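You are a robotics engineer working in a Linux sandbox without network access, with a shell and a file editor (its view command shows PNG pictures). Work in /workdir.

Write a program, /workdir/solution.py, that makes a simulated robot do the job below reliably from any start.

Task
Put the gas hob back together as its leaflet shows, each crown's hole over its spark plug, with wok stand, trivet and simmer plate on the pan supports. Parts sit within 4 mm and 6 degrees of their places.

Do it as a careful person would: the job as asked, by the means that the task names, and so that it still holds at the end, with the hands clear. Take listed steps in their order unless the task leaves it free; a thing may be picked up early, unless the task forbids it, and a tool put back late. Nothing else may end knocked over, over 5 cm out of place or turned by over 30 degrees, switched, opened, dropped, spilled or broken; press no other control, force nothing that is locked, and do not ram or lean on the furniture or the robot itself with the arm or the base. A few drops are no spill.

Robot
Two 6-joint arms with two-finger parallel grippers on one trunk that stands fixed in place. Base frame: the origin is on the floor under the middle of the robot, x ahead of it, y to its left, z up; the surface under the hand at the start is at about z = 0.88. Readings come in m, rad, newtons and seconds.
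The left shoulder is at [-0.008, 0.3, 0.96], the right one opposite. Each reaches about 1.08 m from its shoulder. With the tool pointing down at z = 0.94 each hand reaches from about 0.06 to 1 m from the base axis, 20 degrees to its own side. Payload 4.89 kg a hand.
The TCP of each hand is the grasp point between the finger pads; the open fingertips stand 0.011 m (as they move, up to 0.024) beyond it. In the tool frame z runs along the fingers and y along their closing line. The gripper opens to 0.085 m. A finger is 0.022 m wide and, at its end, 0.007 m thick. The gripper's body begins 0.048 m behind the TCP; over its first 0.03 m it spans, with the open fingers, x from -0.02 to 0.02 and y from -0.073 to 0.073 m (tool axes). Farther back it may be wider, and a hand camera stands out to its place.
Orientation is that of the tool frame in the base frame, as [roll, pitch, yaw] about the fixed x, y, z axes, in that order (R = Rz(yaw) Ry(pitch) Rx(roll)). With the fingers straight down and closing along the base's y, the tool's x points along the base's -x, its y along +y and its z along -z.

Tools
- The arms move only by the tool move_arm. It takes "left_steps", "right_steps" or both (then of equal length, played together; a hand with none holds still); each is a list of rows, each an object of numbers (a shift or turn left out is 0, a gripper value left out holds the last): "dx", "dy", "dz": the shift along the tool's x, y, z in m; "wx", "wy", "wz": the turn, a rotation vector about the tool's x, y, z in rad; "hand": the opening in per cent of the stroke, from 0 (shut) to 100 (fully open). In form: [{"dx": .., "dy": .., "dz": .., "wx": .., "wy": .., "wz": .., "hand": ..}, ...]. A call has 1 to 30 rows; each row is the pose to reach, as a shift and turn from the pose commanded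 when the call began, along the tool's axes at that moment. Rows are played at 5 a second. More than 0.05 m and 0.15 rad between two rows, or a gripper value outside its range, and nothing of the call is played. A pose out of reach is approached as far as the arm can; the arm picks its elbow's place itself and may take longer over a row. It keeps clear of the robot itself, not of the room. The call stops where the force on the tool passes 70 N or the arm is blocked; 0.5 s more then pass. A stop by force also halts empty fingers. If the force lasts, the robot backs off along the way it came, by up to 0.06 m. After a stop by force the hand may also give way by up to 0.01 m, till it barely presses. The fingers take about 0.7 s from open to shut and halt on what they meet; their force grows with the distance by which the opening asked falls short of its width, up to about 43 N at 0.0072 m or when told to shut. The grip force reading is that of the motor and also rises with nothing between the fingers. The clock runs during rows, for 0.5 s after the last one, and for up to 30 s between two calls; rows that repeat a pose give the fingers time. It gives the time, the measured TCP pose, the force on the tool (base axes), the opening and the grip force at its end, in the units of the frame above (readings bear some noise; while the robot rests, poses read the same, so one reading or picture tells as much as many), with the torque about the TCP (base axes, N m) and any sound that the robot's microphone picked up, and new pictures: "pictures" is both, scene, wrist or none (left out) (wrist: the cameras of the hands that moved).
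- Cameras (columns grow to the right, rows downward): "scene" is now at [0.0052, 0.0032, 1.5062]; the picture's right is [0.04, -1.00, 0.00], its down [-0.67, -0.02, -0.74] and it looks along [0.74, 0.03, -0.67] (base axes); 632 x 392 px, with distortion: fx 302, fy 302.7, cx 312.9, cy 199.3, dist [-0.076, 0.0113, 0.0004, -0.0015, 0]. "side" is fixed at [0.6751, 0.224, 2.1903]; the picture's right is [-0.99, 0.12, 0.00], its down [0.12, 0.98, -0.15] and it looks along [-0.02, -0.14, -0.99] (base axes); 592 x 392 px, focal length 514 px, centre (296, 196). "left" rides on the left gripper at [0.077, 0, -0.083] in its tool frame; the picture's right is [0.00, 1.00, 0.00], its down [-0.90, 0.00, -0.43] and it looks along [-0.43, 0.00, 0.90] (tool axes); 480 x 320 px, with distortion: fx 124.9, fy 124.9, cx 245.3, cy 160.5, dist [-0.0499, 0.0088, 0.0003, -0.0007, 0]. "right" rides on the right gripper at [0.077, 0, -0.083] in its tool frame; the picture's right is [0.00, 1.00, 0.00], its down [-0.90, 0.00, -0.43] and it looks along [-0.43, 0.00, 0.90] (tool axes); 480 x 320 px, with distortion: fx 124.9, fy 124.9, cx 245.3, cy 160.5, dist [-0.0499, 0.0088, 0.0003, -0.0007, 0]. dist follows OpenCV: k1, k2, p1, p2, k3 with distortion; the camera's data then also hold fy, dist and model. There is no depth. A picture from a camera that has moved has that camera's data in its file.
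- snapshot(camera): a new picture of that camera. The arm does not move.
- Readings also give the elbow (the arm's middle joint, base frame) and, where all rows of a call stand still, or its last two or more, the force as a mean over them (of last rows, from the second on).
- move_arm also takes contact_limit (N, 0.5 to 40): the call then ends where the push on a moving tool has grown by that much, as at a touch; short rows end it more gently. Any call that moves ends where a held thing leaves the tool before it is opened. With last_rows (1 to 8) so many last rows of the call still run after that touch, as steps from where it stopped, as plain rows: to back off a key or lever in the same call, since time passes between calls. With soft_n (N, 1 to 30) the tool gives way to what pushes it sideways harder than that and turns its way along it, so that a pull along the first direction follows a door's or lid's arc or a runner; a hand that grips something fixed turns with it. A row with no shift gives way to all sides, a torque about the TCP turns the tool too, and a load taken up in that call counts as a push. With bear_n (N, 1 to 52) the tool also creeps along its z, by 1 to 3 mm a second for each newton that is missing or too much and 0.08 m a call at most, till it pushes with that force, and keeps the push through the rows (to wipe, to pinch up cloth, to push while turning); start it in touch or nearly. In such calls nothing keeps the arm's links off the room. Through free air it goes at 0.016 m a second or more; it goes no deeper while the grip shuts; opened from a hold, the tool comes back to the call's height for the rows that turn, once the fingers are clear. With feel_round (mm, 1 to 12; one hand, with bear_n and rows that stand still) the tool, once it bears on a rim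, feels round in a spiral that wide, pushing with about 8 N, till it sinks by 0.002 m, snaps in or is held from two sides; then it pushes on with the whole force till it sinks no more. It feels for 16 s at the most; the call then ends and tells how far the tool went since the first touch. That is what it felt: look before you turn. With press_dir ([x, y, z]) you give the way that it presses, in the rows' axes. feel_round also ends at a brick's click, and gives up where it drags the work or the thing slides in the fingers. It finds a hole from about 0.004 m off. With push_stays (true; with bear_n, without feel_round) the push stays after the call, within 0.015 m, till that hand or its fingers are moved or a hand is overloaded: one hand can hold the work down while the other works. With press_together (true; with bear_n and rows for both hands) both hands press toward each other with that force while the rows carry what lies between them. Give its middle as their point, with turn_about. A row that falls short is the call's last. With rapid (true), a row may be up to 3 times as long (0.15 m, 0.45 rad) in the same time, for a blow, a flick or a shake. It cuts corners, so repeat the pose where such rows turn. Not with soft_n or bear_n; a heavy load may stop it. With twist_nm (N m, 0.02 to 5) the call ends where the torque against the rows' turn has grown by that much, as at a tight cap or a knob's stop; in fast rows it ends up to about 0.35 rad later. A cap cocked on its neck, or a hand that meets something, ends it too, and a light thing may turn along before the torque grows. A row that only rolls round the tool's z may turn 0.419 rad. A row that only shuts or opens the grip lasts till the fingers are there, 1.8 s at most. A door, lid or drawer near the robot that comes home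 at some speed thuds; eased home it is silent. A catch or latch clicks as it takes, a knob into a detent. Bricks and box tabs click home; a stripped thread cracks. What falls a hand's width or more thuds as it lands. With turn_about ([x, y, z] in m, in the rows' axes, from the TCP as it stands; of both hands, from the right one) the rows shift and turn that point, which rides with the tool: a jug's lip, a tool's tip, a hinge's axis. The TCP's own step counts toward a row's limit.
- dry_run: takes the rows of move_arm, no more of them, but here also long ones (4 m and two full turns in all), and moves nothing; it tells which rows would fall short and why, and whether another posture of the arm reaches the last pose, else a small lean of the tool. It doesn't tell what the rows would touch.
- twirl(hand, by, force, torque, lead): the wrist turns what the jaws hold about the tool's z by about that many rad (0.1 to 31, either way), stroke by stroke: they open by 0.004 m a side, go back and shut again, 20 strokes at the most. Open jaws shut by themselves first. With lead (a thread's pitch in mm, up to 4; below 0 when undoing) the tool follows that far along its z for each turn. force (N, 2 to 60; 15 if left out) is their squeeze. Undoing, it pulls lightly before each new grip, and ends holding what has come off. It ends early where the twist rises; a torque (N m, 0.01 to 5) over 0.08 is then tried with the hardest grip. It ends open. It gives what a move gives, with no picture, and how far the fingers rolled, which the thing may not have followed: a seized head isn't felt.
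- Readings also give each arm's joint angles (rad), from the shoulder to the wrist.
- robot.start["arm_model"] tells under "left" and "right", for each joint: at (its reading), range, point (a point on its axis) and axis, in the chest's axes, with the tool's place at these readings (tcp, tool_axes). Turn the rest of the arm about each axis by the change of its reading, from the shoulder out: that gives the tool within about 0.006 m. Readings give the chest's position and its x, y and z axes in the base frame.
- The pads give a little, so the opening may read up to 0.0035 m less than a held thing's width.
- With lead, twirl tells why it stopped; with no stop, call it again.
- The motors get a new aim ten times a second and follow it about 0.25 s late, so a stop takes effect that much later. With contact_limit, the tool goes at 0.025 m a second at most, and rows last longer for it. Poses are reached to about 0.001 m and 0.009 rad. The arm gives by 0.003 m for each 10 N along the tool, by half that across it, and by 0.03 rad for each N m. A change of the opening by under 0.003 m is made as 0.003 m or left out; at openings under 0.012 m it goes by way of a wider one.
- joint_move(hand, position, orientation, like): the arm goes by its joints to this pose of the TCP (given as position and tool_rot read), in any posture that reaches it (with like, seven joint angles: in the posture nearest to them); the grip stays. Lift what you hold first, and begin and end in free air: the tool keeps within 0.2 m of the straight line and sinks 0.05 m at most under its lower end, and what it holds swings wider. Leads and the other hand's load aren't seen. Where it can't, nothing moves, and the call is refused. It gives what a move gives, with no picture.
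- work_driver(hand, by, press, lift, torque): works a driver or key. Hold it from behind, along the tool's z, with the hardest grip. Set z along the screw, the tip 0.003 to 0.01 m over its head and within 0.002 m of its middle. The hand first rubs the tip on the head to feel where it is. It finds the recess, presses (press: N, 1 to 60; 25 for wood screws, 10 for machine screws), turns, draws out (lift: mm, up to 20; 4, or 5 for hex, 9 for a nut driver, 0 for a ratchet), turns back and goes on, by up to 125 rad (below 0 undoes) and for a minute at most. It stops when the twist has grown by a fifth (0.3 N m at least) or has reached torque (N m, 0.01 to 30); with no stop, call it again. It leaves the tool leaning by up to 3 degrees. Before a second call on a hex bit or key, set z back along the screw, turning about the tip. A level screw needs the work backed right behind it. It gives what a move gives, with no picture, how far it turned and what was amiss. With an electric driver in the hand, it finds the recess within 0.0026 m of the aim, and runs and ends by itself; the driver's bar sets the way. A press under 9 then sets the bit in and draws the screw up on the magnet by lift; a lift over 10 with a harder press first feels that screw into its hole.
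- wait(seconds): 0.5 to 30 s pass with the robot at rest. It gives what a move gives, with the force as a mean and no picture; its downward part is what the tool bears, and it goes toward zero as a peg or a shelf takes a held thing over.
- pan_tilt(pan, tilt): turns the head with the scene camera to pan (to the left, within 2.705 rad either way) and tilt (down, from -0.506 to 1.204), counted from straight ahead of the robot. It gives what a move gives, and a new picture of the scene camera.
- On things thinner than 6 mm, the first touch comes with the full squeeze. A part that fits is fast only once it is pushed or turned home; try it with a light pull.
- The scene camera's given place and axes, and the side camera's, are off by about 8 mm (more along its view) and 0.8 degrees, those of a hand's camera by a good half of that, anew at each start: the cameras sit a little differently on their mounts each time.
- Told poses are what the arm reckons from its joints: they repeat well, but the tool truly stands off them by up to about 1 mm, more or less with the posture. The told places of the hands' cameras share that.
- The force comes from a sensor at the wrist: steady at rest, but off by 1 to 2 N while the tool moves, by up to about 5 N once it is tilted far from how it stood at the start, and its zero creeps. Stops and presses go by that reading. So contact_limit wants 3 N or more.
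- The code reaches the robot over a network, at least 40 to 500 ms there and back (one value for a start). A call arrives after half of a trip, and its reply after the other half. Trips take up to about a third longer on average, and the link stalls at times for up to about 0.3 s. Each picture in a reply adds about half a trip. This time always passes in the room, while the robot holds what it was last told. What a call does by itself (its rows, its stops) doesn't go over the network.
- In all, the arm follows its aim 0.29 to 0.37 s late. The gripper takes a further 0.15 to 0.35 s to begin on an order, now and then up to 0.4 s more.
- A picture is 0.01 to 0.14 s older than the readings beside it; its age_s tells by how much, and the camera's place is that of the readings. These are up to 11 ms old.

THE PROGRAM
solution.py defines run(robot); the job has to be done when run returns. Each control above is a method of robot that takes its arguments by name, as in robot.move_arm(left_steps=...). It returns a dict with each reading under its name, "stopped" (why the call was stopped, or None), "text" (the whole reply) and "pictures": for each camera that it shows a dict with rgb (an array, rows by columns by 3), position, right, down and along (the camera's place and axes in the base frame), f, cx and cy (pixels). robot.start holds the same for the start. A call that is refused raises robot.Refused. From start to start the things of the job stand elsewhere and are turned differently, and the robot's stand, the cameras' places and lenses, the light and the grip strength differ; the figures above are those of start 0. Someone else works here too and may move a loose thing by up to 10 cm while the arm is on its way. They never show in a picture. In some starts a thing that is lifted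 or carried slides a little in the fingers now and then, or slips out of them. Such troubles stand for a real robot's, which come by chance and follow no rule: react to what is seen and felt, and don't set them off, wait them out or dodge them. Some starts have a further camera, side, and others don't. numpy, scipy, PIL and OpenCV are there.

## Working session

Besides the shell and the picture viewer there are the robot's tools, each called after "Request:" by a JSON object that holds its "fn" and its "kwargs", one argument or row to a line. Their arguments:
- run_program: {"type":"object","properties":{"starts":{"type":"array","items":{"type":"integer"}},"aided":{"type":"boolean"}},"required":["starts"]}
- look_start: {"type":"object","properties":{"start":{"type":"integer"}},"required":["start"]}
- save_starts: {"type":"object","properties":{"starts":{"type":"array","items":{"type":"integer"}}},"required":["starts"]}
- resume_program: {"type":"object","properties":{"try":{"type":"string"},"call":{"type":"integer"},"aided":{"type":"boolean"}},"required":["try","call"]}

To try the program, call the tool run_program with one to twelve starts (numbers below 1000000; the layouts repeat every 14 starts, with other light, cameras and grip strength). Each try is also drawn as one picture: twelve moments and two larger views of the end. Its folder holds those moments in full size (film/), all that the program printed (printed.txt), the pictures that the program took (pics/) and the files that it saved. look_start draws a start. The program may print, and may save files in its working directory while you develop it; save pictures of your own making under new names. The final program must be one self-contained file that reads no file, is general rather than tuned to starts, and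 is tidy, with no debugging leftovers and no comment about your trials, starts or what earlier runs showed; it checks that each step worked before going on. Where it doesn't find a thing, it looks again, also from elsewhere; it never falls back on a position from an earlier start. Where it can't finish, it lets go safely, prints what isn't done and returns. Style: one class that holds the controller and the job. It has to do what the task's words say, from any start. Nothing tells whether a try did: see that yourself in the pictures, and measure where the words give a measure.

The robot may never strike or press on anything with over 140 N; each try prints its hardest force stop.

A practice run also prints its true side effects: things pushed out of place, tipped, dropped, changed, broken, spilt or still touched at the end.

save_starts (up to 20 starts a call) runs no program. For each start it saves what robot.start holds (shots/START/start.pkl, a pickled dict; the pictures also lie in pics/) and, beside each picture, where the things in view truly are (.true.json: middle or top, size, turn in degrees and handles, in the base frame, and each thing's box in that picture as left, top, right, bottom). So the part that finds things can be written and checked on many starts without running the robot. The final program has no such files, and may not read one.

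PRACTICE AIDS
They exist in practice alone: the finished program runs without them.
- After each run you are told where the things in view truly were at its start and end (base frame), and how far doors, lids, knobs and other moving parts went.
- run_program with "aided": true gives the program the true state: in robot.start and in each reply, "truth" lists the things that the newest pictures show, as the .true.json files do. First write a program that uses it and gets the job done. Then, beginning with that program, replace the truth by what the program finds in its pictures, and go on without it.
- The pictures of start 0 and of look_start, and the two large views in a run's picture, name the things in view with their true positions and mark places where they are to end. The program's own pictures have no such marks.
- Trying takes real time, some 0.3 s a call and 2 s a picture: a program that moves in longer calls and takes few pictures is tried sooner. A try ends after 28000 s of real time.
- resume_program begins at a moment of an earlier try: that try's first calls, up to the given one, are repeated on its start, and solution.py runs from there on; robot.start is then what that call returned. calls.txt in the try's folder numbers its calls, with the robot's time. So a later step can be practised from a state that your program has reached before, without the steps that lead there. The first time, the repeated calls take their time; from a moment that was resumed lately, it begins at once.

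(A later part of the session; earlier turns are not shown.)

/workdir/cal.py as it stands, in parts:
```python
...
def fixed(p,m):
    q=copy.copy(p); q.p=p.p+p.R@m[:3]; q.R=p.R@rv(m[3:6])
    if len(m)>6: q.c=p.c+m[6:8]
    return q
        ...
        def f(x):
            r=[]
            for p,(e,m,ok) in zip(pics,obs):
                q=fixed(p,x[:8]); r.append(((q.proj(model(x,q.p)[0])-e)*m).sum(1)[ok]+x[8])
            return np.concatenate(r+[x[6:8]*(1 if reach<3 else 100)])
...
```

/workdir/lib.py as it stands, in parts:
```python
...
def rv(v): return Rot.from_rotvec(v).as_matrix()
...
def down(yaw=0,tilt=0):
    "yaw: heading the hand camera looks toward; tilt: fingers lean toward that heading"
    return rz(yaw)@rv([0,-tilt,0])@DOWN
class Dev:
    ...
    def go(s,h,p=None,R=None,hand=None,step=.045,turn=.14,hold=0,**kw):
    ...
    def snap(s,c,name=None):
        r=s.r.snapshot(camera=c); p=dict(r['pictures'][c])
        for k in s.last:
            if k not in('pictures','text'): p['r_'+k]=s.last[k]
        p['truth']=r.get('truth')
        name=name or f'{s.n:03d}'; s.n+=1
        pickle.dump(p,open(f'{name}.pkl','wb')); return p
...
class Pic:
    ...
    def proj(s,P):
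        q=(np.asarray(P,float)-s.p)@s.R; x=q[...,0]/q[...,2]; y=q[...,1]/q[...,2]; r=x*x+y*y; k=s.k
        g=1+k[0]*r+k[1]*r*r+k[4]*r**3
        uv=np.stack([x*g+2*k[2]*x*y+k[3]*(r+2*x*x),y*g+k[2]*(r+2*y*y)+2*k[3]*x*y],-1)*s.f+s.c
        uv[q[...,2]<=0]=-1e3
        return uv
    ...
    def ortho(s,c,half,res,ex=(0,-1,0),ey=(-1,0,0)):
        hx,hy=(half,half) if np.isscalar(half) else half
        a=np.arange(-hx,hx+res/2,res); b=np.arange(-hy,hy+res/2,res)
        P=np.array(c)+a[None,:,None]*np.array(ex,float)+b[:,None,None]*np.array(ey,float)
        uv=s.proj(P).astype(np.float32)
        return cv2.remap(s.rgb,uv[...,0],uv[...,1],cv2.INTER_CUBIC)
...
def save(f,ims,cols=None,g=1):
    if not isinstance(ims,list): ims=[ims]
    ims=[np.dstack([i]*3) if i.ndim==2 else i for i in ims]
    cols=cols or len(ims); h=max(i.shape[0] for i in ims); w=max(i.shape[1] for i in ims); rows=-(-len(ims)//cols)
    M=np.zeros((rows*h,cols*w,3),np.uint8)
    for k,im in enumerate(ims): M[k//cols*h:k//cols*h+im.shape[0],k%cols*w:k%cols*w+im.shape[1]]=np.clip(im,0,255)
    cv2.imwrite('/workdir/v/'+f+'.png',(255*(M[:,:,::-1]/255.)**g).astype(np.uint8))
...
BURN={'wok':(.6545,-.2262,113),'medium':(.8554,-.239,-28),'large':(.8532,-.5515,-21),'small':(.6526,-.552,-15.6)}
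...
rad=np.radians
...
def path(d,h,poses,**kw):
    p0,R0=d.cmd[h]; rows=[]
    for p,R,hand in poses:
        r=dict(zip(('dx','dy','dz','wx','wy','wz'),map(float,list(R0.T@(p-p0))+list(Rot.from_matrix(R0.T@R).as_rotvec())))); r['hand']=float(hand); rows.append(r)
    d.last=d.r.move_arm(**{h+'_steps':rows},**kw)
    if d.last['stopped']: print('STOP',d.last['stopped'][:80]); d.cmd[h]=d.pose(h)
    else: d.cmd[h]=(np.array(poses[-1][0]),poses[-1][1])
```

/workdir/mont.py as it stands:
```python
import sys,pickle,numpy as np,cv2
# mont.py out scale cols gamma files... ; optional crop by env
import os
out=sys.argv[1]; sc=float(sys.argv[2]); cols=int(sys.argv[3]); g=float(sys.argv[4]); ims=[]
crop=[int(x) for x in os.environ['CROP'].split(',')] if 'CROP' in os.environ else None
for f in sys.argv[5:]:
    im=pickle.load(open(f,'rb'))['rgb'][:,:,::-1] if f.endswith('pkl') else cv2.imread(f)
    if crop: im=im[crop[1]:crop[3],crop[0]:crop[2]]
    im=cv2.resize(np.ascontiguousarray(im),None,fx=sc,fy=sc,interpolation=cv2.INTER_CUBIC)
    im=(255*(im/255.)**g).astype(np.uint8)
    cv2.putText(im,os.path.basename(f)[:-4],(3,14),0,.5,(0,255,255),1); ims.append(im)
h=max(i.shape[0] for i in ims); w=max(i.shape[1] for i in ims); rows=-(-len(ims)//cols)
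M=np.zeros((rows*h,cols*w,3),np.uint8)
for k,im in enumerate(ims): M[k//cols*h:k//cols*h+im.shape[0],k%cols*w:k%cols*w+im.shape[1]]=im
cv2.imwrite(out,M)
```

Request:
{"fn": "run_program", "kwargs": {
  "starts": [0],
  "aided": true
}}

```text
start 0: the program ran to its end; ended at 104 s after 57 calls; force stops 0; side effects: none; picture: runs/020_start0/film.png
truly, at the start (base frame, m): medium burner crown middle [0.909, 0.172, 0.889], turned 86.0 degrees; medium burner cap middle [0.809, -0.062, 0.882], turned -90.0 degrees; wok burner crown middle [0.665, 0.255, 0.891], turned -98.0 degrees; wok centre cap middle [0.613, 0.06, 0.882], turned -90.0 degrees; wok burner ring middle [0.615, -0.028, 0.883], turned -90.0 degrees; large burner crown middle [0.795, 0.094, 0.889], turned -153.0 degrees; large burner cap middle [0.738, -0.013, 0.882], turned -90.0 degrees; small burner crown middle [0.536, 0.148, 0.89], turned -10.0 degrees; small burner cap middle [0.839, -0.002, 0.882], turned -90.0 degrees; left pan support middle [1.031, -0.28, 1.077], turned -89.0 degrees; right pan support middle [1.031, -0.56, 1.078], turned -90.0 degrees; wok stand middle [0.4, 0.252, 0.901], turned -77.0 degrees; brass trivet middle [0.454, 0.015, 0.888], turned -93.0 degrees; simmer plate middle [0.364, 0.103, 0.89], turned 133.0 degrees
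truly, at the end (base frame, m): medium burner crown middle [0.909, 0.172, 0.889], turned 86.0 degrees; medium burner cap middle [0.809, -0.062, 0.882], turned -90.0 degrees; wok burner crown middle [0.665, 0.255, 0.891], turned -98.0 degrees; wok centre cap middle [0.613, 0.06, 0.882], turned -90.0 degrees; wok burner ring middle [0.615, -0.028, 0.883], turned -90.0 degrees; large burner crown middle [0.795, 0.094, 0.889], turned -153.0 degrees; large burner cap middle [0.738, -0.013, 0.882], turned -90.0 degrees; small burner crown middle [0.536, 0.148, 0.89], turned -10.0 degrees; small burner cap middle [0.839, -0.002, 0.882], turned -90.0 degrees; left pan support middle [0.766, -0.278, 0.912], turned -88.0 degrees; right pan support middle [0.767, -0.563, 0.907], turned -88.0 degrees; wok stand middle [0.4, 0.252, 0.901], turned -77.0 degrees; brass trivet middle [0.454, 0.015, 0.888], turned -93.0 degrees; simmer plate middle [0.364, 0.103, 0.89], turned 133.0 degrees; medium burner knob middle [0.533, -0.39, 0.896], turned to 0.0 degrees (shut 0.0, open 270.0); wok burner knob middle [0.533, -0.45, 0.896], turned to 0.0 degrees (shut 0.0, open 270.0)
truly, parts that move: kettle lid turns from 0 (shut) to 82 (open) degrees: -0 at the start, -0 to -0 on the way, -0 at the end; gas cock turns from 90 (shut) to 0 (open) degrees: 90 at the start, 90 to 90 on the way, 90 at the end; kettle switch turns from 0 (shut) to 14 (open) degrees: 0 at the start, 0 to 0 on the way, 0 at the end; large burner knob turns from 0 (shut) to 270 (open) degrees: 0 at the start, 0 to 0 on the way, 0 at the end; small burner knob turns from 0 (shut) to 270 (open) degrees: 0 at the start, 0 to 0 on the way, 0 at the end; medium burner knob turns from 0 (shut) to 270 (open) degrees: 0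 at the start, 0 to 0 on the way, 0 at the end; wok burner knob turns from 0 (shut) to 270 (open) degrees: 0 at the start, 0 to 0 on the way, 0 at the end
 [0.7641, -0.6301, 1.2379] 0.0135 [-1.9, 1.3, -2.8] [-0.12, -0.36, -0.26] [0.872, -0.562, 1.072] -89.0 61
45 14 [0.6822, -0.6317, 1.1746] 0.0132 [-0.2, 0.7, -6.8] [-0.25, -0.17, -0.3] [0.829, -0.562, 1.044] -89.0 46
30 14 [0.619, -0.6321, 1.093] 0.012 [-0.9, 1.3, -8.2] [-0.21, -0.1, -0.34] [0.793, -0.562, 1.006] -89.0 31
14 14 [0.5775, -0.632, 0.9914] 0.0096 [-1.5, 0.8, -7.9] [-0.22, -0.21, -0.38] [0.768, -0.562, 0.956] -89.0 15
10 35 [0.5729, -0.632, 0.9676] 0.0129 [-1.4, 2.2, -6.4] [-0.37, -0.49, -0.05] [0.764, -0.562, 0.945] -89.0 11
7 55 [0.5715, -0.6319, 0.9488] 0.0135 [-3.3, 1.2, -7.1] [-0.59, -0.34, 0.16] [0.763, -0.562, 0.937] -89.0 9
5 75 [0.5724, -0.632, 0.9359] 0.0123 [-3.6, 0.1, -6.8] [-0.25, 0.02, 0.2] [0.766, -0.562, 0.931] -89.0 7
3 90 [0.5734, -0.632, 0.9217] 0.0099 [-4.1, -1.0, -7.4] [0.24, 0.3, 0.35] [0.768, -0.562, 0.923] -89.0 5
down tcp [0.5737, -0.6336, 0.9106] w 0.0099 43.0 F [-1.4, 0.2, -5.7] T [0.01, 0.15, 0.38]
r_end tcp [0.5732, -0.6325, 0.9996] w 0.0252 0.1 F [-0.3, 0.5, -0.8] [([0.767, -0.563, 0.907], -88.0, 1)]
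[-0.068, 0.639, 0.0, 1.044, 3.012, 1.494, -1.585]
l_shut tcp [1.06, -0.3299, 1.2719] w 0.0096 42.5 F [-1.4, 2.8, -4.5] [([1.033, -0.282, 1.077], -88.0, 104)]
90 14 [0.9644, -0.3297, 1.2849] 0.0117 [1.2, 2.1, -12.6] [-0.3, -0.6, -0.24] [0.982, -0.284, 1.087] -88.0 90
75 14 [0.8598, -0.3285, 1.2767] 0.0132 [-0.5, 2.4, -4.1] [-0.26, -0.36, -0.28] [0.917, -0.279, 1.087] -86.0 78
60 14 [0.7629, -0.3293, 1.2372] 0.0135 [-2.1, 0.8, -2.5] [-0.4, -0.33, -0.4] [0.87, -0.277, 1.072] -86.0 61
45 14 [0.6821, -0.3296, 1.1741] 0.0132 [-1.5, 0.4, -7.0] [-0.38, -0.16, -0.39] [0.828, -0.276, 1.044] -87.0 46
30 14 [0.6187, -0.3294, 1.0929] 0.012 [-1.8, 0.9, -7.5] [-0.35, -0.01, -0.26] [0.793, -0.276, 1.006] -87.0 31
14 14 [0.5768, -0.3295, 0.9918] 0.0096 [-1.2, 1.4, -7.8] [-0.34, -0.21, -0.3] [0.767, -0.276, 0.956] -88.0 15
10 35 [0.5725, -0.3297, 0.9676] 0.0129 [0.8, 0.8, -7.4] [-0.68, -0.63, -0.02] [0.764, -0.276, 0.945] -88.0 11
7 55 [0.5703, -0.3291, 0.949] 0.0141 [-4.2, 1.7, -6.7] [-0.73, -0.43, 0.37] [0.762, -0.276, 0.938] -88.0 9
5 75 [0.5713, -0.3292, 0.9362] 0.0156 [-5.2, 0.8, -7.1] [-0.25, 0.11, 0.68] [0.764, -0.276, 0.933] -88.0 7
3 90 [0.572, -0.3291, 0.9226] 0.0108 [-4.4, 1.4, -6.2] [-0.33, 0.02, 0.83] [0.767, -0.277, 0.926] -88.0 5
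down tcp [0.5717, -0.3283, 0.9103] w 0.0099 42.8 F [-2.7, 1.3, -4.8] T [-0.22, 0.28, 0.67]
l_end tcp [0.5712, -0.3293, 0.9993] w 0.0252 0.0 F [0.2, 0.5, -0.1] [([0.766, -0.278, 0.912], -88.0, 1)]
```

```bash
cd /workdir; head -18 runs/020_start0/printed.txt | cut -c1-160
```

```text
[-0.492, 0.705, 0.0, 0.927, 2.923, 1.094, -1.696]
r_shut tcp [1.0606, -0.6296, 1.2719] w 0.0096 42.4 F [0.0, 3.8, -2.8] [([1.031, -0.562, 1.078], -89.0, 104)]
90 14 [0.9642, -0.6304, 1.2839] 0.012 [1.5, 1.2, -15.1] [-0.74, -0.59, -0.22] [0.982, -0.571, 1.085] -90.0 90
75 14 [0.8595, -0.6288, 1.2786] 0.0129 [0.2, 3.9, 1.7] [0.15, -0.58, -0.36] [0.916, -0.565, 1.087] -92.0 80
60 14 [0.7641, -0.6301, 1.2379] 0.0135 [-1.9, 1.3, -2.8] [-0.12, -0.36, -0.26] [0.872, -0.562, 1.072] -89.0 61
45 14 [0.6822, -0.6317, 1.1746] 0.0132 [-0.2, 0.7, -6.8] [-0.25, -0.17, -0.3] [0.829, -0.562, 1.044] -89.0 46
30 14 [0.619, -0.6321, 1.093] 0.012 [-0.9, 1.3, -8.2] [-0.21, -0.1, -0.34] [0.793, -0.562, 1.006] -89.0 31
14 14 [0.5775, -0.632, 0.9914] 0.0096 [-1.5, 0.8, -7.9] [-0.22, -0.21, -0.38] [0.768, -0.562, 0.956] -89.0 15
10 35 [0.5729, -0.632, 0.9676] 0.0129 [-1.4, 2.2, -6.4] [-0.37, -0.49, -0.05] [0.764, -0.562, 0.945] -89.0 11
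7 55 [0.5715, -0.6319, 0.9488] 0.0135 [-3.3, 1.2, -7.1] [-0.59, -0.34, 0.16] [0.763, -0.562, 0.937] -89.0 9
5 75 [0.5724, -0.632, 0.9359] 0.0123 [-3.6, 0.1, -6.8] [-0.25, 0.02, 0.2] [0.766, -0.562, 0.931] -89.0 7
3 90 [0.5734, -0.632, 0.9217] 0.0099 [-4.1, -1.0, -7.4] [0.24, 0.3, 0.35] [0.768, -0.562, 0.923] -89.0 5
down tcp [0.5737, -0.6336, 0.9106] w 0.0099 43.0 F [-1.4, 0.2, -5.7] T [0.01, 0.15, 0.38]
r_end tcp [0.5732, -0.6325, 0.9996] w 0.0252 0.1 F [-0.3, 0.5, -0.8] [([0.767, -0.563, 0.907], -88.0, 1)]
[-0.068, 0.639, 0.0, 1.044, 3.012, 1.494, -1.585]
l_shut tcp [1.06, -0.3299, 1.2719] w 0.0096 42.5 F [-1.4, 2.8, -4.5] [([1.033, -0.282, 1.077], -88.0, 104)]
90 14 [0.9644, -0.3297, 1.2849] 0.0117 [1.2, 2.1, -12.6] [-0.3, -0.6, -0.24] [0.982, -0.284, 1.087] -88.0 90
75 14 [0.8598, -0.3285, 1.2767] 0.0132 [-0.5, 2.4, -4.1] [-0.26, -0.36, -0.28] [0.917, -0.279, 1.087] -86.0 78
```

```bash
cd /workdir
python mont.py v/a.png 1.35 3 0.55 runs/020_start0/{r_pre,r_14,r_3,top0,top1,top2,top3,side0,l_end}.pkl
```

```text
(no output)
```

View /workdir/v/a.png

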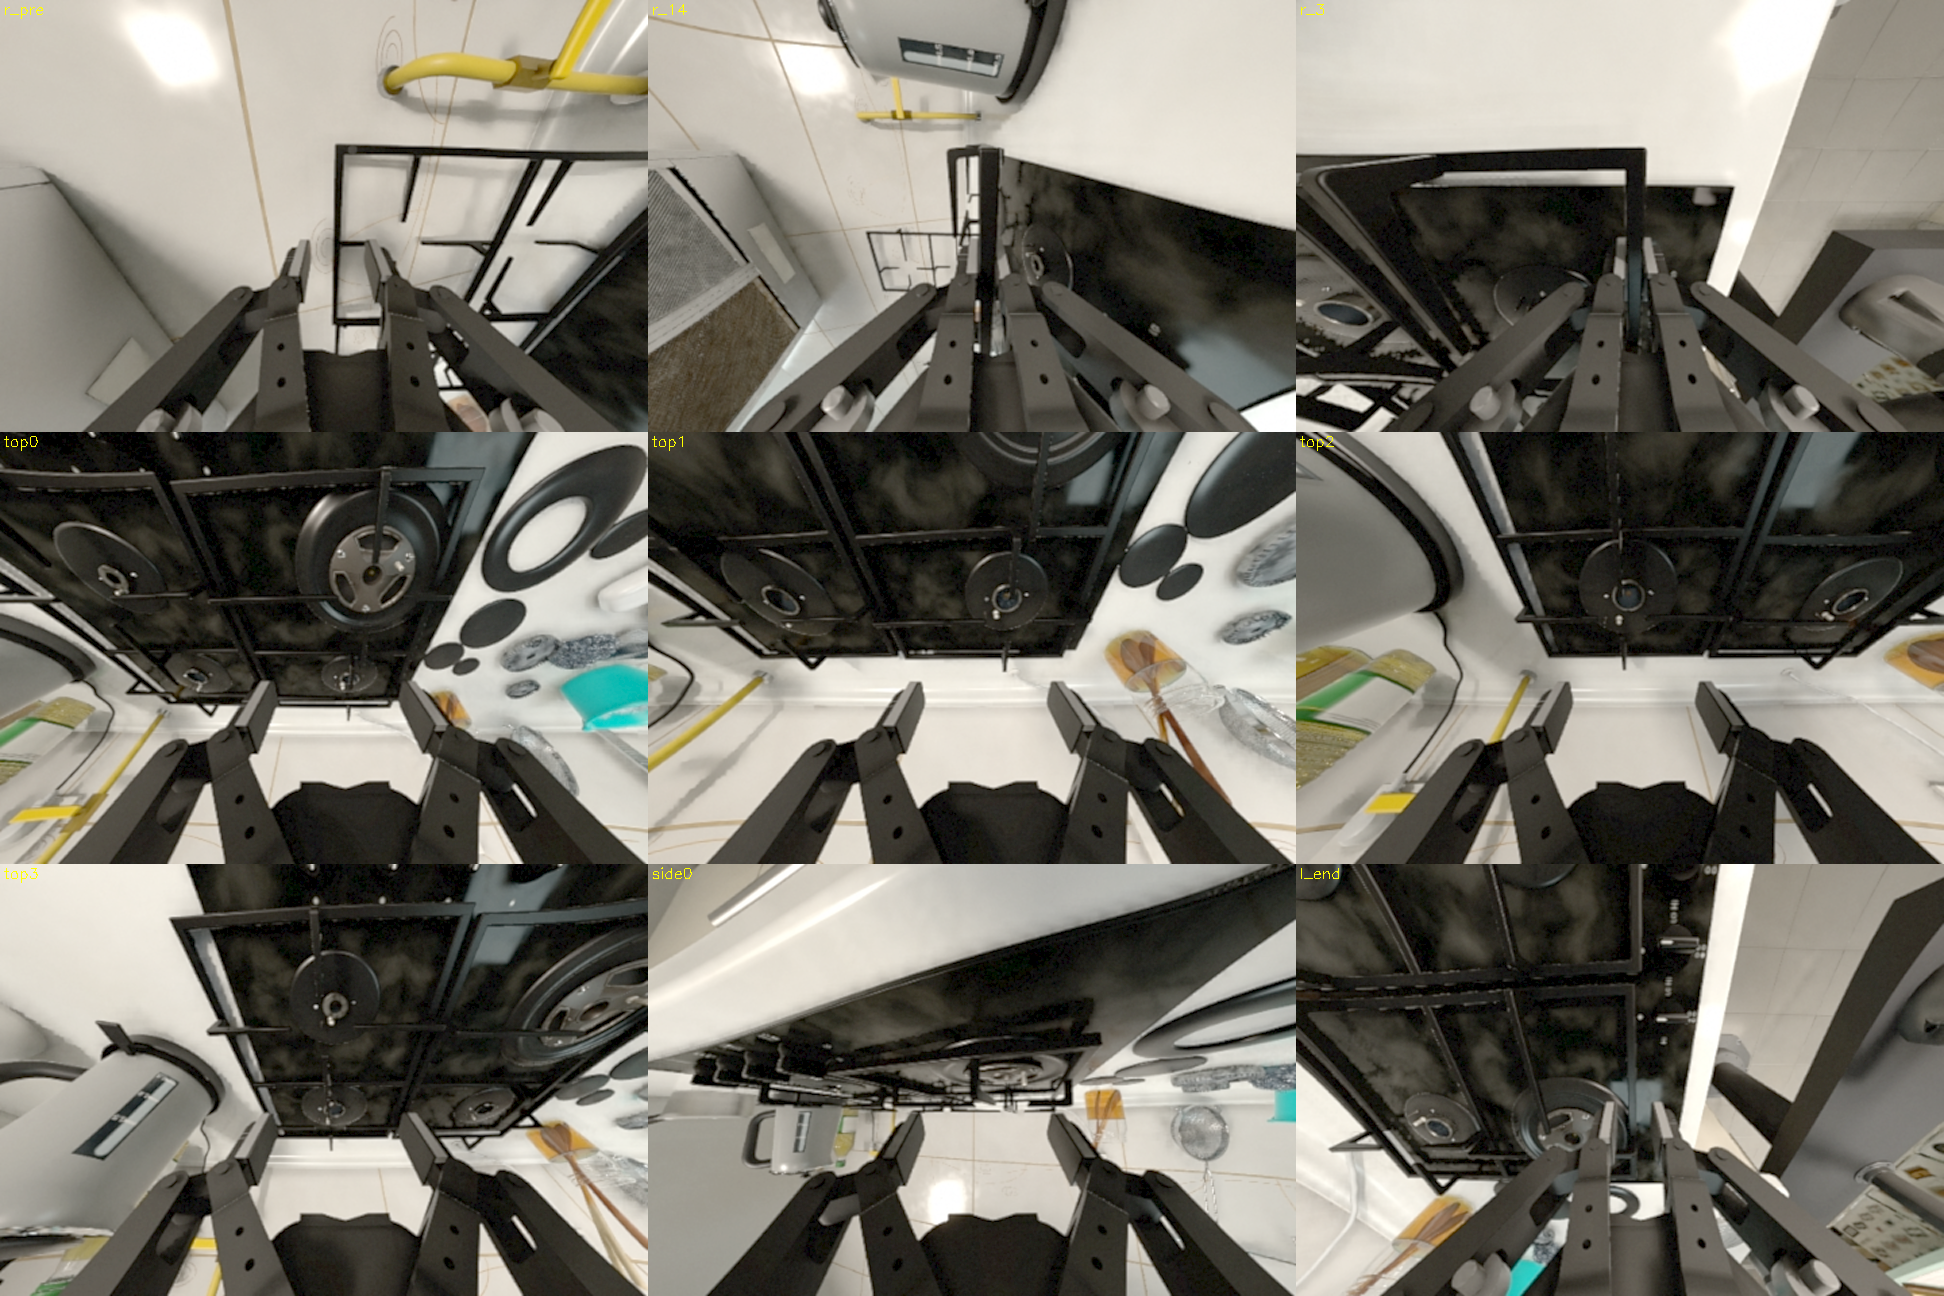

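```bash
cd /workdir; cat > t2.py <<'EOF'
from cal import *
p=Pic('runs/004_start0/leaf0.pkl'); p.c=p.c-.5
# undistort, then homography from the hob's corners
K=np.array([[p.f[0],0,p.c[0]],[0,p.f[1],p.c[1]],[0,0,1]])
def und(uv): return cv2.undistortPointsIter(np.array(uv,float).reshape(-1,1,2),K,p.k,None,None,(3,30,1e-9)).reshape(-1,2)
def dis(n): return cv2.projectPoints(np.c_[n.reshape(-1,2),np.ones(len(n.reshape(-1,2)))],np.zeros(3),np.zeros(3),K,p.k)[0].reshape(n.shape)
# corners in image (front-right, front-left, back-left, back-right) ; hob coords (x fwd,y left) mm
uv=np.array([[310,9],[702,9],[633,303],[370,303]])/2-.25
xy=np.array([[-232,-288],[-232,288],[232,288],[232,-288]],float)
H=cv2.findHomography(xy,und(uv))[0]
def img(H,res=.6):
    X,Y=np.meshgrid(np.arange(260,-260,-res),np.arange(320,-320,-res),indexing='ij')
    n=cv2.perspectiveTransform(np.dstack([X,Y]),H); m=dis(n).astype(np.float32)
    return cv2.remap(p.rgb,m[...,0],m[...,1],cv2.INTER_CUBIC)
im=img(H)
for b,(x,y,a) in BURN.items():
    cv2.drawMarker(im,(int((320-(y+.3895)*1e3)/.6),int((260-(x-.7296)*1e3)/.6)),(255,0,0),0,12)
save('a',im,g=.6); print(p.p)
EOF
python t2.py
```

```text
[0.626  0.2888 1.0022]
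```

View /workdir/v/a.png

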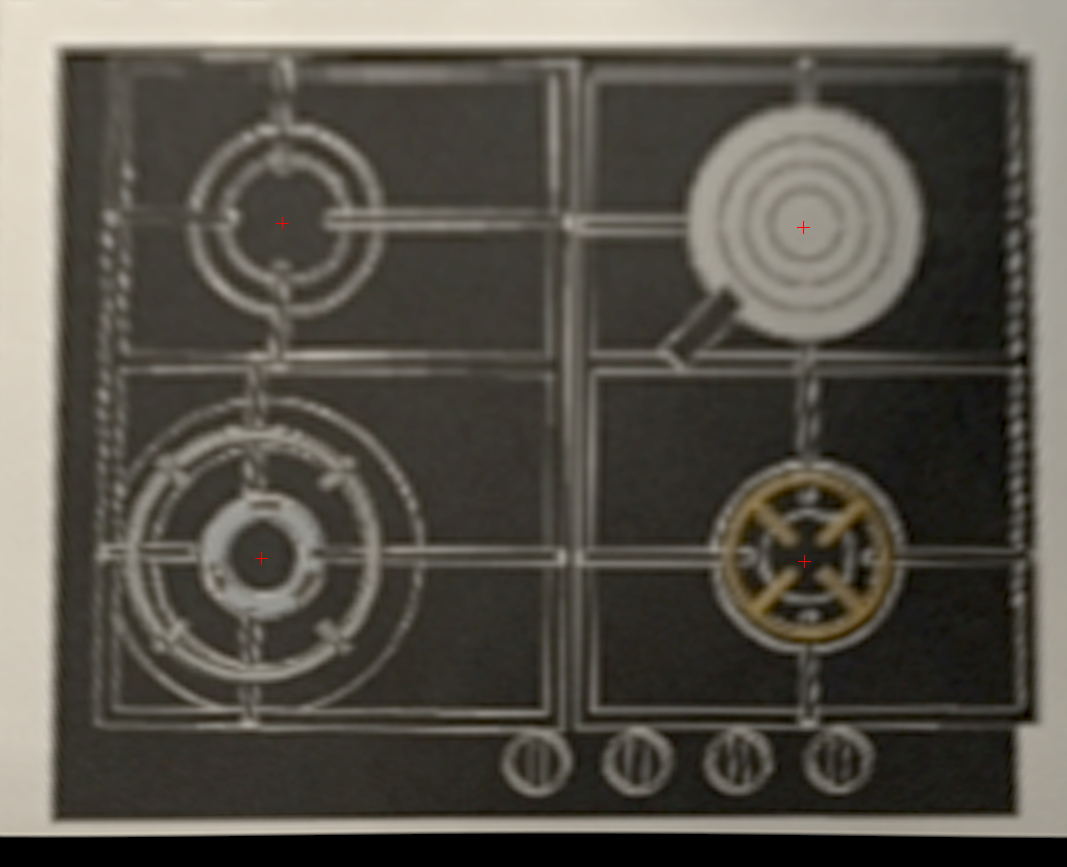

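View /workdir/runs/020_start0/film.png

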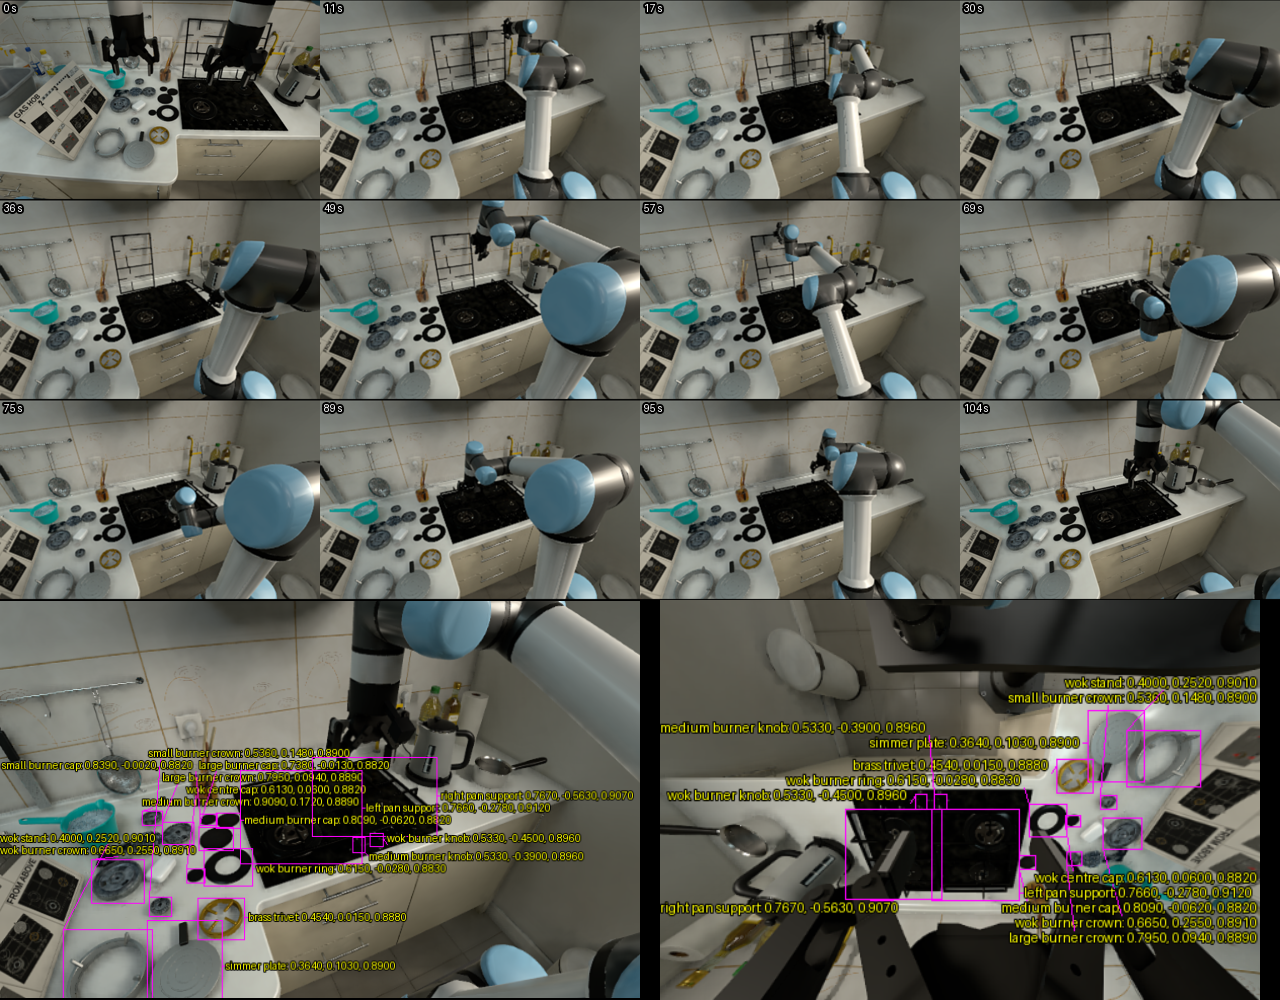

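```bash
cd /workdir; cat > solution.py <<'EOF'
import sys,os; sys.path.insert(0,'/workdir')
from lib import *
def run(robot):
    d=Dev(robot); h='right'
    d.go('left',[.15,.6,1.35],down(0))
    O=np.array([.305,.386,.882]); ex=np.array([.995,-.099,0]); up=.476*np.array([.099,.995,0])+[0,0,.879]; n=np.cross(up,ex); n/=np.linalg.norm(n)
    if n[1]<0: n=-n
    print(n)
    psi=rad(20); z=n*np.cos(psi)+up*np.sin(psi); x=n*np.sin(psi)-up*np.cos(psi); R=np.column_stack([x,np.cross(z,x),z]); u,_,v=np.linalg.svd(R); R=u@v
    d.go(h,[.55,.1,1.15],R,hand=100)
    for j,(a,b) in enumerate([(.305,.075),(.33,.075),(.355,.075),(.355,.05),(.33,.05),(.305,.05),(.305,.028),(.33,.028),(.355,.028)]):
        cam=O+a*ex+b*up-.082*n; P=cam-R@[.077,0,-.083]
        if j==0: d.go(h,P-.05*n,R)
        d.go(h,P,R,contact_limit=4,hold=1); d.snap(h,f'lf{j}')
    d.go(h,P-.1*n,R)
EOF
```

```text
(no output)
```

Request:
{"fn": "run_program", "kwargs": {
  "starts": [0]
}}

```text
start 0: the program ran to its end; ended at 34 s after 22 calls; force stops 0; side effects: none; picture: runs/021_start0/film.png
truly, at the start (base frame, m): medium burner crown middle [0.909, 0.172, 0.889], turned 86.0 degrees; medium burner cap middle [0.809, -0.062, 0.882], turned -90.0 degrees; wok burner crown middle [0.665, 0.255, 0.891], turned -98.0 degrees; wok centre cap middle [0.613, 0.06, 0.882], turned -90.0 degrees; wok burner ring middle [0.615, -0.028, 0.883], turned -90.0 degrees; large burner crown middle [0.795, 0.094, 0.889], turned -153.0 degrees; large burner cap middle [0.738, -0.013, 0.882], turned -90.0 degrees; small burner crown middle [0.536, 0.148, 0.89], turned -10.0 degrees; small burner cap middle [0.839, -0.002, 0.882], turned -90.0 degrees; left pan support middle [1.031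, -0.28, 1.077], turned -89.0 degrees; right pan support middle [1.031, -0.56, 1.078], turned -90.0 degrees; wok stand middle [0.4, 0.252, 0.901], turned -77.0 degrees; brass trivet middle [0.454, 0.015, 0.888], turned -93.0 degrees; simmer plate middle [0.364, 0.103, 0.89], turned 133.0 degrees
truly, at the end (base frame, m): medium burner crown middle [0.909, 0.172, 0.889], turned 86.0 degrees; medium burner cap middle [0.809, -0.062, 0.882], turned -90.0 degrees; wok burner crown middle [0.665, 0.255, 0.891], turned -98.0 degrees; wok centre cap middle [0.613, 0.06, 0.882], turned -90.0 degrees; wok burner ring middle [0.615, -0.028, 0.883], turned -90.0 degrees; large burner crown middle [0.795, 0.094, 0.889], turned -153.0 degrees; large burner cap middle [0.738, -0.013, 0.882], turned -90.0 degrees; small burner crown middle [0.532, 0.143, 0.892], turned -4.0 degrees; small burner cap middle [0.839, -0.002, 0.882], turned -90.0 degrees; left pan support middle [1.031, -0.28, 1.077], turned -89.0 degrees; right pan support middle [1.031, -0.56, 1.078], turned -90.0 degrees; wok stand middle [0.4, 0.252, 0.901], turned -77.0 degrees; brass trivet middle [0.454, 0.015, 0.888], turned -93.0 degrees; simmer plate middle [0.364, 0.103, 0.89], turned 133.0 degrees; scouring sponge middle [0.774, 0.276, 0.89]; soap bar middle [0.678, 0.147, 0.893], turned -40.0 degrees
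[ 0.08706438  0.875041   -0.47615443]
```

```bash
cd /workdir; cat > t2.py <<'EOF'
from cal import *
m=np.load('m0right.npy'); print(m)
pics=[fixed(Pic(f'runs/021_start0/lf{j}.pkl'),m) for j in range(9)]
O=np.array([.305,.386,.882]); ex=np.array([.995,-.099,0]); ex/=np.linalg.norm(ex); up=.476*np.array([.099,.995,0])+[0,0,.879]; up-=ex*(up@ex); up/=np.linalg.norm(up); n=np.cross(up,ex)
C=O+.33*ex+.07*up
def orth(p,x,res,half=(.075,.065)):
    R=rv(x[1]*ex+x[2]*up); return p.ortho(C+x[0]*n,half,res,R@ex,-(R@up)).astype(np.float32)
def mask(p,x,res,half=(.075,.065)):
    R=rv(x[1]*ex+x[2]*up); a=np.arange(-half[0],half[0]+res/2,res); b=np.arange(-half[1],half[1]+res/2,res)
    P=C+x[0]*n+a[None,:,None]*(R@ex)-b[:,None,None]*(R@up); uv=p.proj(P)
    ok=(uv[...,0]>2)&(uv[...,0]<477)&(uv[...,1]>2)&(uv[...,1]<178)
    d=np.linalg.norm(P-p.p,axis=-1); z=(P-p.p)@p.R[:,2]
    return ok*(1/(z**2*d)*1e-3)**3
x=np.zeros(3)
for res,bl in ((.001,4),(.001,1.5),(.0005,1.5)):
    M=[mask(p,x,res)>0 for p in pics]; M=[cv2.erode(k.astype(np.uint8),np.ones((15,15)))>0 for k in M]
    def f(x):
        I=[cv2.GaussianBlur(orth(p,x,res).mean(2),(0,0),bl) for p in pics]; I=[i-cv2.GaussianBlur(i,(0,0),bl*3) for i in I]
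        mean=sum(i*k for i,k in zip(I,M))/np.maximum(sum(M),1)
        return np.concatenate([(i-mean)[k] for i,k in zip(I,M)])
    s=least_squares(lambda y:f(y-1),x+1,diff_step=[3e-4,5e-3,5e-3],x_scale=[1,20,20]); x=s.x-1; print(x,np.std(s.fun))
res=.00011; W=[mask(p,x,res)[...,None] for p in pics]; im=sum(orth(p,x,res)*w for p,w in zip(pics,W))/(sum(W)+1e-12)
np.save('leaf_top.npy',im); save('a',im,g=.6)
EOF
python t2.py
```

```text
[-0.0041 -0.0008  0.0046  0.0017 -0.0028  0.0013 -0.382  -0.4387]
[ 0.0021 -0.0132  0.0008] 3.8388418579089256
[ 0.0021 -0.0156  0.0019] 2.8538106055970935
[ 0.0021 -0.0156  0.002 ] 3.3305727522298594
```

View /workdir/v/a.png

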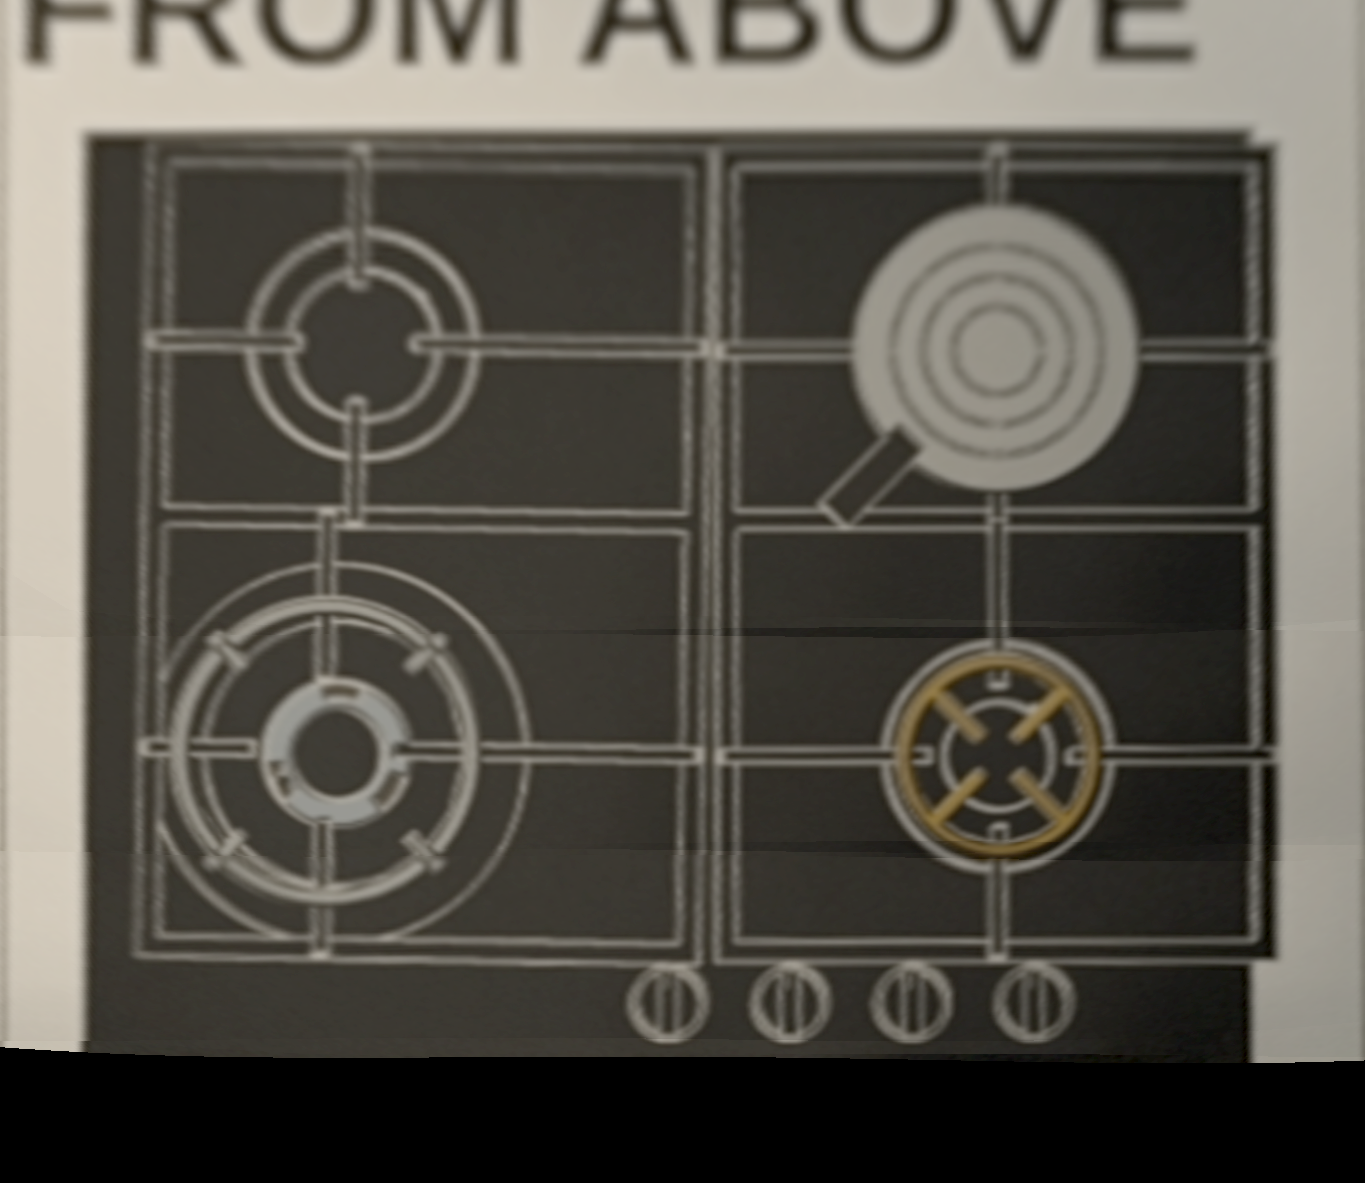

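```bash
cd /workdir; cat > t3.py <<'EOF'
from cal import *
from scipy.optimize import minimize
im=np.load('leaf_top.npy'); g=cv2.GaussianBlur(im.mean(2).astype(np.float32),(0,0),1.5)
gx=cv2.Sobel(g,5,1,0)/8; gy=cv2.Sobel(g,5,0,1)/8
S=lambda I,P: map_coordinates(I,[P[:,1],P[:,0]],order=1)
def fit(f,x0): return minimize(f,x0,method='Nelder-Mead',options=dict(initial_simplex=np.vstack([x0,x0+2*np.eye(len(x0))]),xatol=.02)).x
def circle(c,r,edge=0,a=(0,360)):
    t=np.radians(np.arange(*a,1.)); N=np.c_[np.cos(t),np.sin(t)]
    return fit(lambda x:-(np.mean(S(g,x[:2]+x[2]*N)) if not edge else edge*np.mean(S(gx,x[:2]+x[2]*N)*N[:,0]+S(gy,x[:2]+x[2]*N)*N[:,1])),np.r_[c,r].astype(float))
def line(a,b,edge=0):
    a=np.array(a,float);b=np.array(b,float); t=np.linspace(0,1,200)[:,None]; v=abs(b-a)[1]>abs(b-a)[0]; n=np.array([1.,0]) if v else np.array([0,1.])
    P=lambda x:(a+x[0]*n)*(1-t)+(b+x[1]*n)*t
    x=fit(lambda x:-(np.mean(S(g,P(x))) if not edge else edge*np.mean(S(gx if v else gy,P(x)))),np.zeros(2)); return a+x[0]*n,b+x[1]*n
hl=line((87,150),(87,1040),-1); hb=line((100,131),(1240,129),-1); hr=line((1251,970),(1251,1050),1); print('hob',hl,hb,hr)
C={'small ring':circle((998,757),113),'small cap':circle((998,757),55),'trivet':circle((998,757),97),'simmer':circle((996,349),143,-1),'med ring':circle((364,344),115),'med cap':circle((364,344),76),'wok bowl':circle((336,753),191,0,(-120,60)),'wokc':circle((336,753),46,1),'wok inner':circle((336,753),74,-1),'wok ring':circle((336,753),132),'stand':circle((324,749),151),'stand2':circle((324,749),141)}
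for k,v in C.items(): print(k,v)
L={'R left out':((717,180),(716,940)),'R left in':((735,180),(736,930)),'R right in':((1254,180),(1255,930)),'R back out':((740,148),(1240,147)),'R back in':((745,166),(1240,166)),'R front in':((745,942),(1245,941)),'R front out':((725,961),(1245,960)),'R mid a':((900,510),(1245,510)),'R mid b':((900,528),(1245,528)),
'L left out':((149,170),(137,940)),'L left in':((170,180),(159,930)),'L right in':((692,180),(680,930)),'L right out':((709,180),(698,940)),'L back out':((160,144),(700,151)),'L back in':((180,162),(685,169)),'L front in':((170,937),(670,944)),'L front out':((145,955),(640,962)),'L mid a':((170,506),(680,514)),'L mid b':((170,524),(680,532)),
'wok fx a':((420,743),(690,747)),'wok fx b':((420,757),(690,761)),'wok fy a':((319,520),(313,945)),'wok fy b':((335,520),(329,945)),'med fx a':((160,333),(700,340)),'med fx b':((160,348),(700,355)),'med fy a':((352,160),(347,510)),'med fy b':((368,160),(363,510)),'R fy a':((989,160),(990,950)),'R fy b':((1005,160),(1006,950)),'sm fx a':((730,749),(1260,748)),'sm fx b':((730,763),(1260,762)),'lg fx a':((730,342),(1260,341)),'lg fx b':((730,357),(1260,356))}
F={k:line(*v) for k,v in L.items()}
for k,(a,b) in F.items(): print(k,a.round(1),b.round(1),round(np.degrees(np.arctan2(*(b-a)[::-1])),2))
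print(line((1277,160),(1277,950),1))
pickle.dump((C,F),open('leaf_fit.pkl','wb'))
EOF
python t3.py
```

```text
hob (array([ 82.9979, 150.    ]), array([  83.0019, 1040.    ])) (array([100.    , 130.5475]), array([1240.    ,  128.7035])) (array([1251.9991,  970.    ]), array([1252.0014, 1050.    ]))
small ring [997.81   755.7594 112.6002]
small cap [997.7899 755.5356  53.6981]
trivet [997.4    754.857   94.4363]
simmer [995.919  348.0565 141.3303]
med ring [363.0024 345.0584 112.1079]
med cap [363.2354 345.1125  74.4858]
wok bowl [337.0084 753.4522 189.3276]
wokc [336.323  753.7045  42.7834]
wok inner [336.9137 753.499   76.1057]
wok ring [338.8669 754.9953 133.9948]
stand [325.5995 751.2511 146.0145]
stand2 [325.6049 751.252  146.0126]
R left out [713.6 180. ] [717.6 940. ] 89.7
R left in [736. 180.] [736. 930.] 90.0
R right in [1252.4  180. ] [1255.4  930. ] 89.77
R back out [740.  144.8] [1240.   146.1] 0.14
R back in [745. 166.] [1240.  166.] 0.0
R front in [745. 941.] [1245.  941.] -0.0
R front out [725.  962.1] [1245.   960.8] -0.15
R mid a [900. 510.] [1245.  510.] 0.0
R mid b [900. 528.] [1245.  528.] 0.0
L left out [149.4 170. ] [137. 940.] 90.93
L left in [169.1 180. ] [157.7 930. ] 90.87
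L right in [690.4 180. ] [678.5 930. ] 90.91
L right out [714.1 180. ] [697.5 940. ] 91.25
L back out [160.  141.7] [700.  148.6] 0.73
L back in [180.  161.4] [685.  168.9] 0.86
L front in [170.  935.1] [670.  943.4] 0.95
L front out [145.  955.3] [640.  963.2] 0.9
L mid a [170. 506.] [680.  513.1] 0.8
L mid b [170.  523.8] [680.  531.3] 0.84
wok fx a [420.  743.7] [690.  747.5] 0.8
wok fx b [420.  757.6] [690.  761.7] 0.88
wok fy a [319.7 520. ] [312.3 945. ] 91.0
wok fy b [334.4 520. ] [328.1 945. ] 90.86
med fx a [160.  331.7] [700.  340.4] 0.92
med fx b [160.  346.6] [700.  354.8] 0.86
med fy a [351.8 160. ] [346.2 510. ] 90.92
med fy b [367. 160.] [361.6 510. ] 90.89
R fy a [990. 160.] [990. 950.] 90.0
R fy b [1002.7  160. ] [1005.1  950. ] 89.82
sm fx a [730.  749.1] [1260.   747.7] -0.16
sm fx b [730. 762.] [1260.  762.] -0.0
lg fx a [730. 344.] [1260.   341.5] -0.27
lg fx b [730. 357.] [1260.  357.] 0.0
(array([1274.7906,  160.    ]), array([1278.2859,  950.    ]))
```

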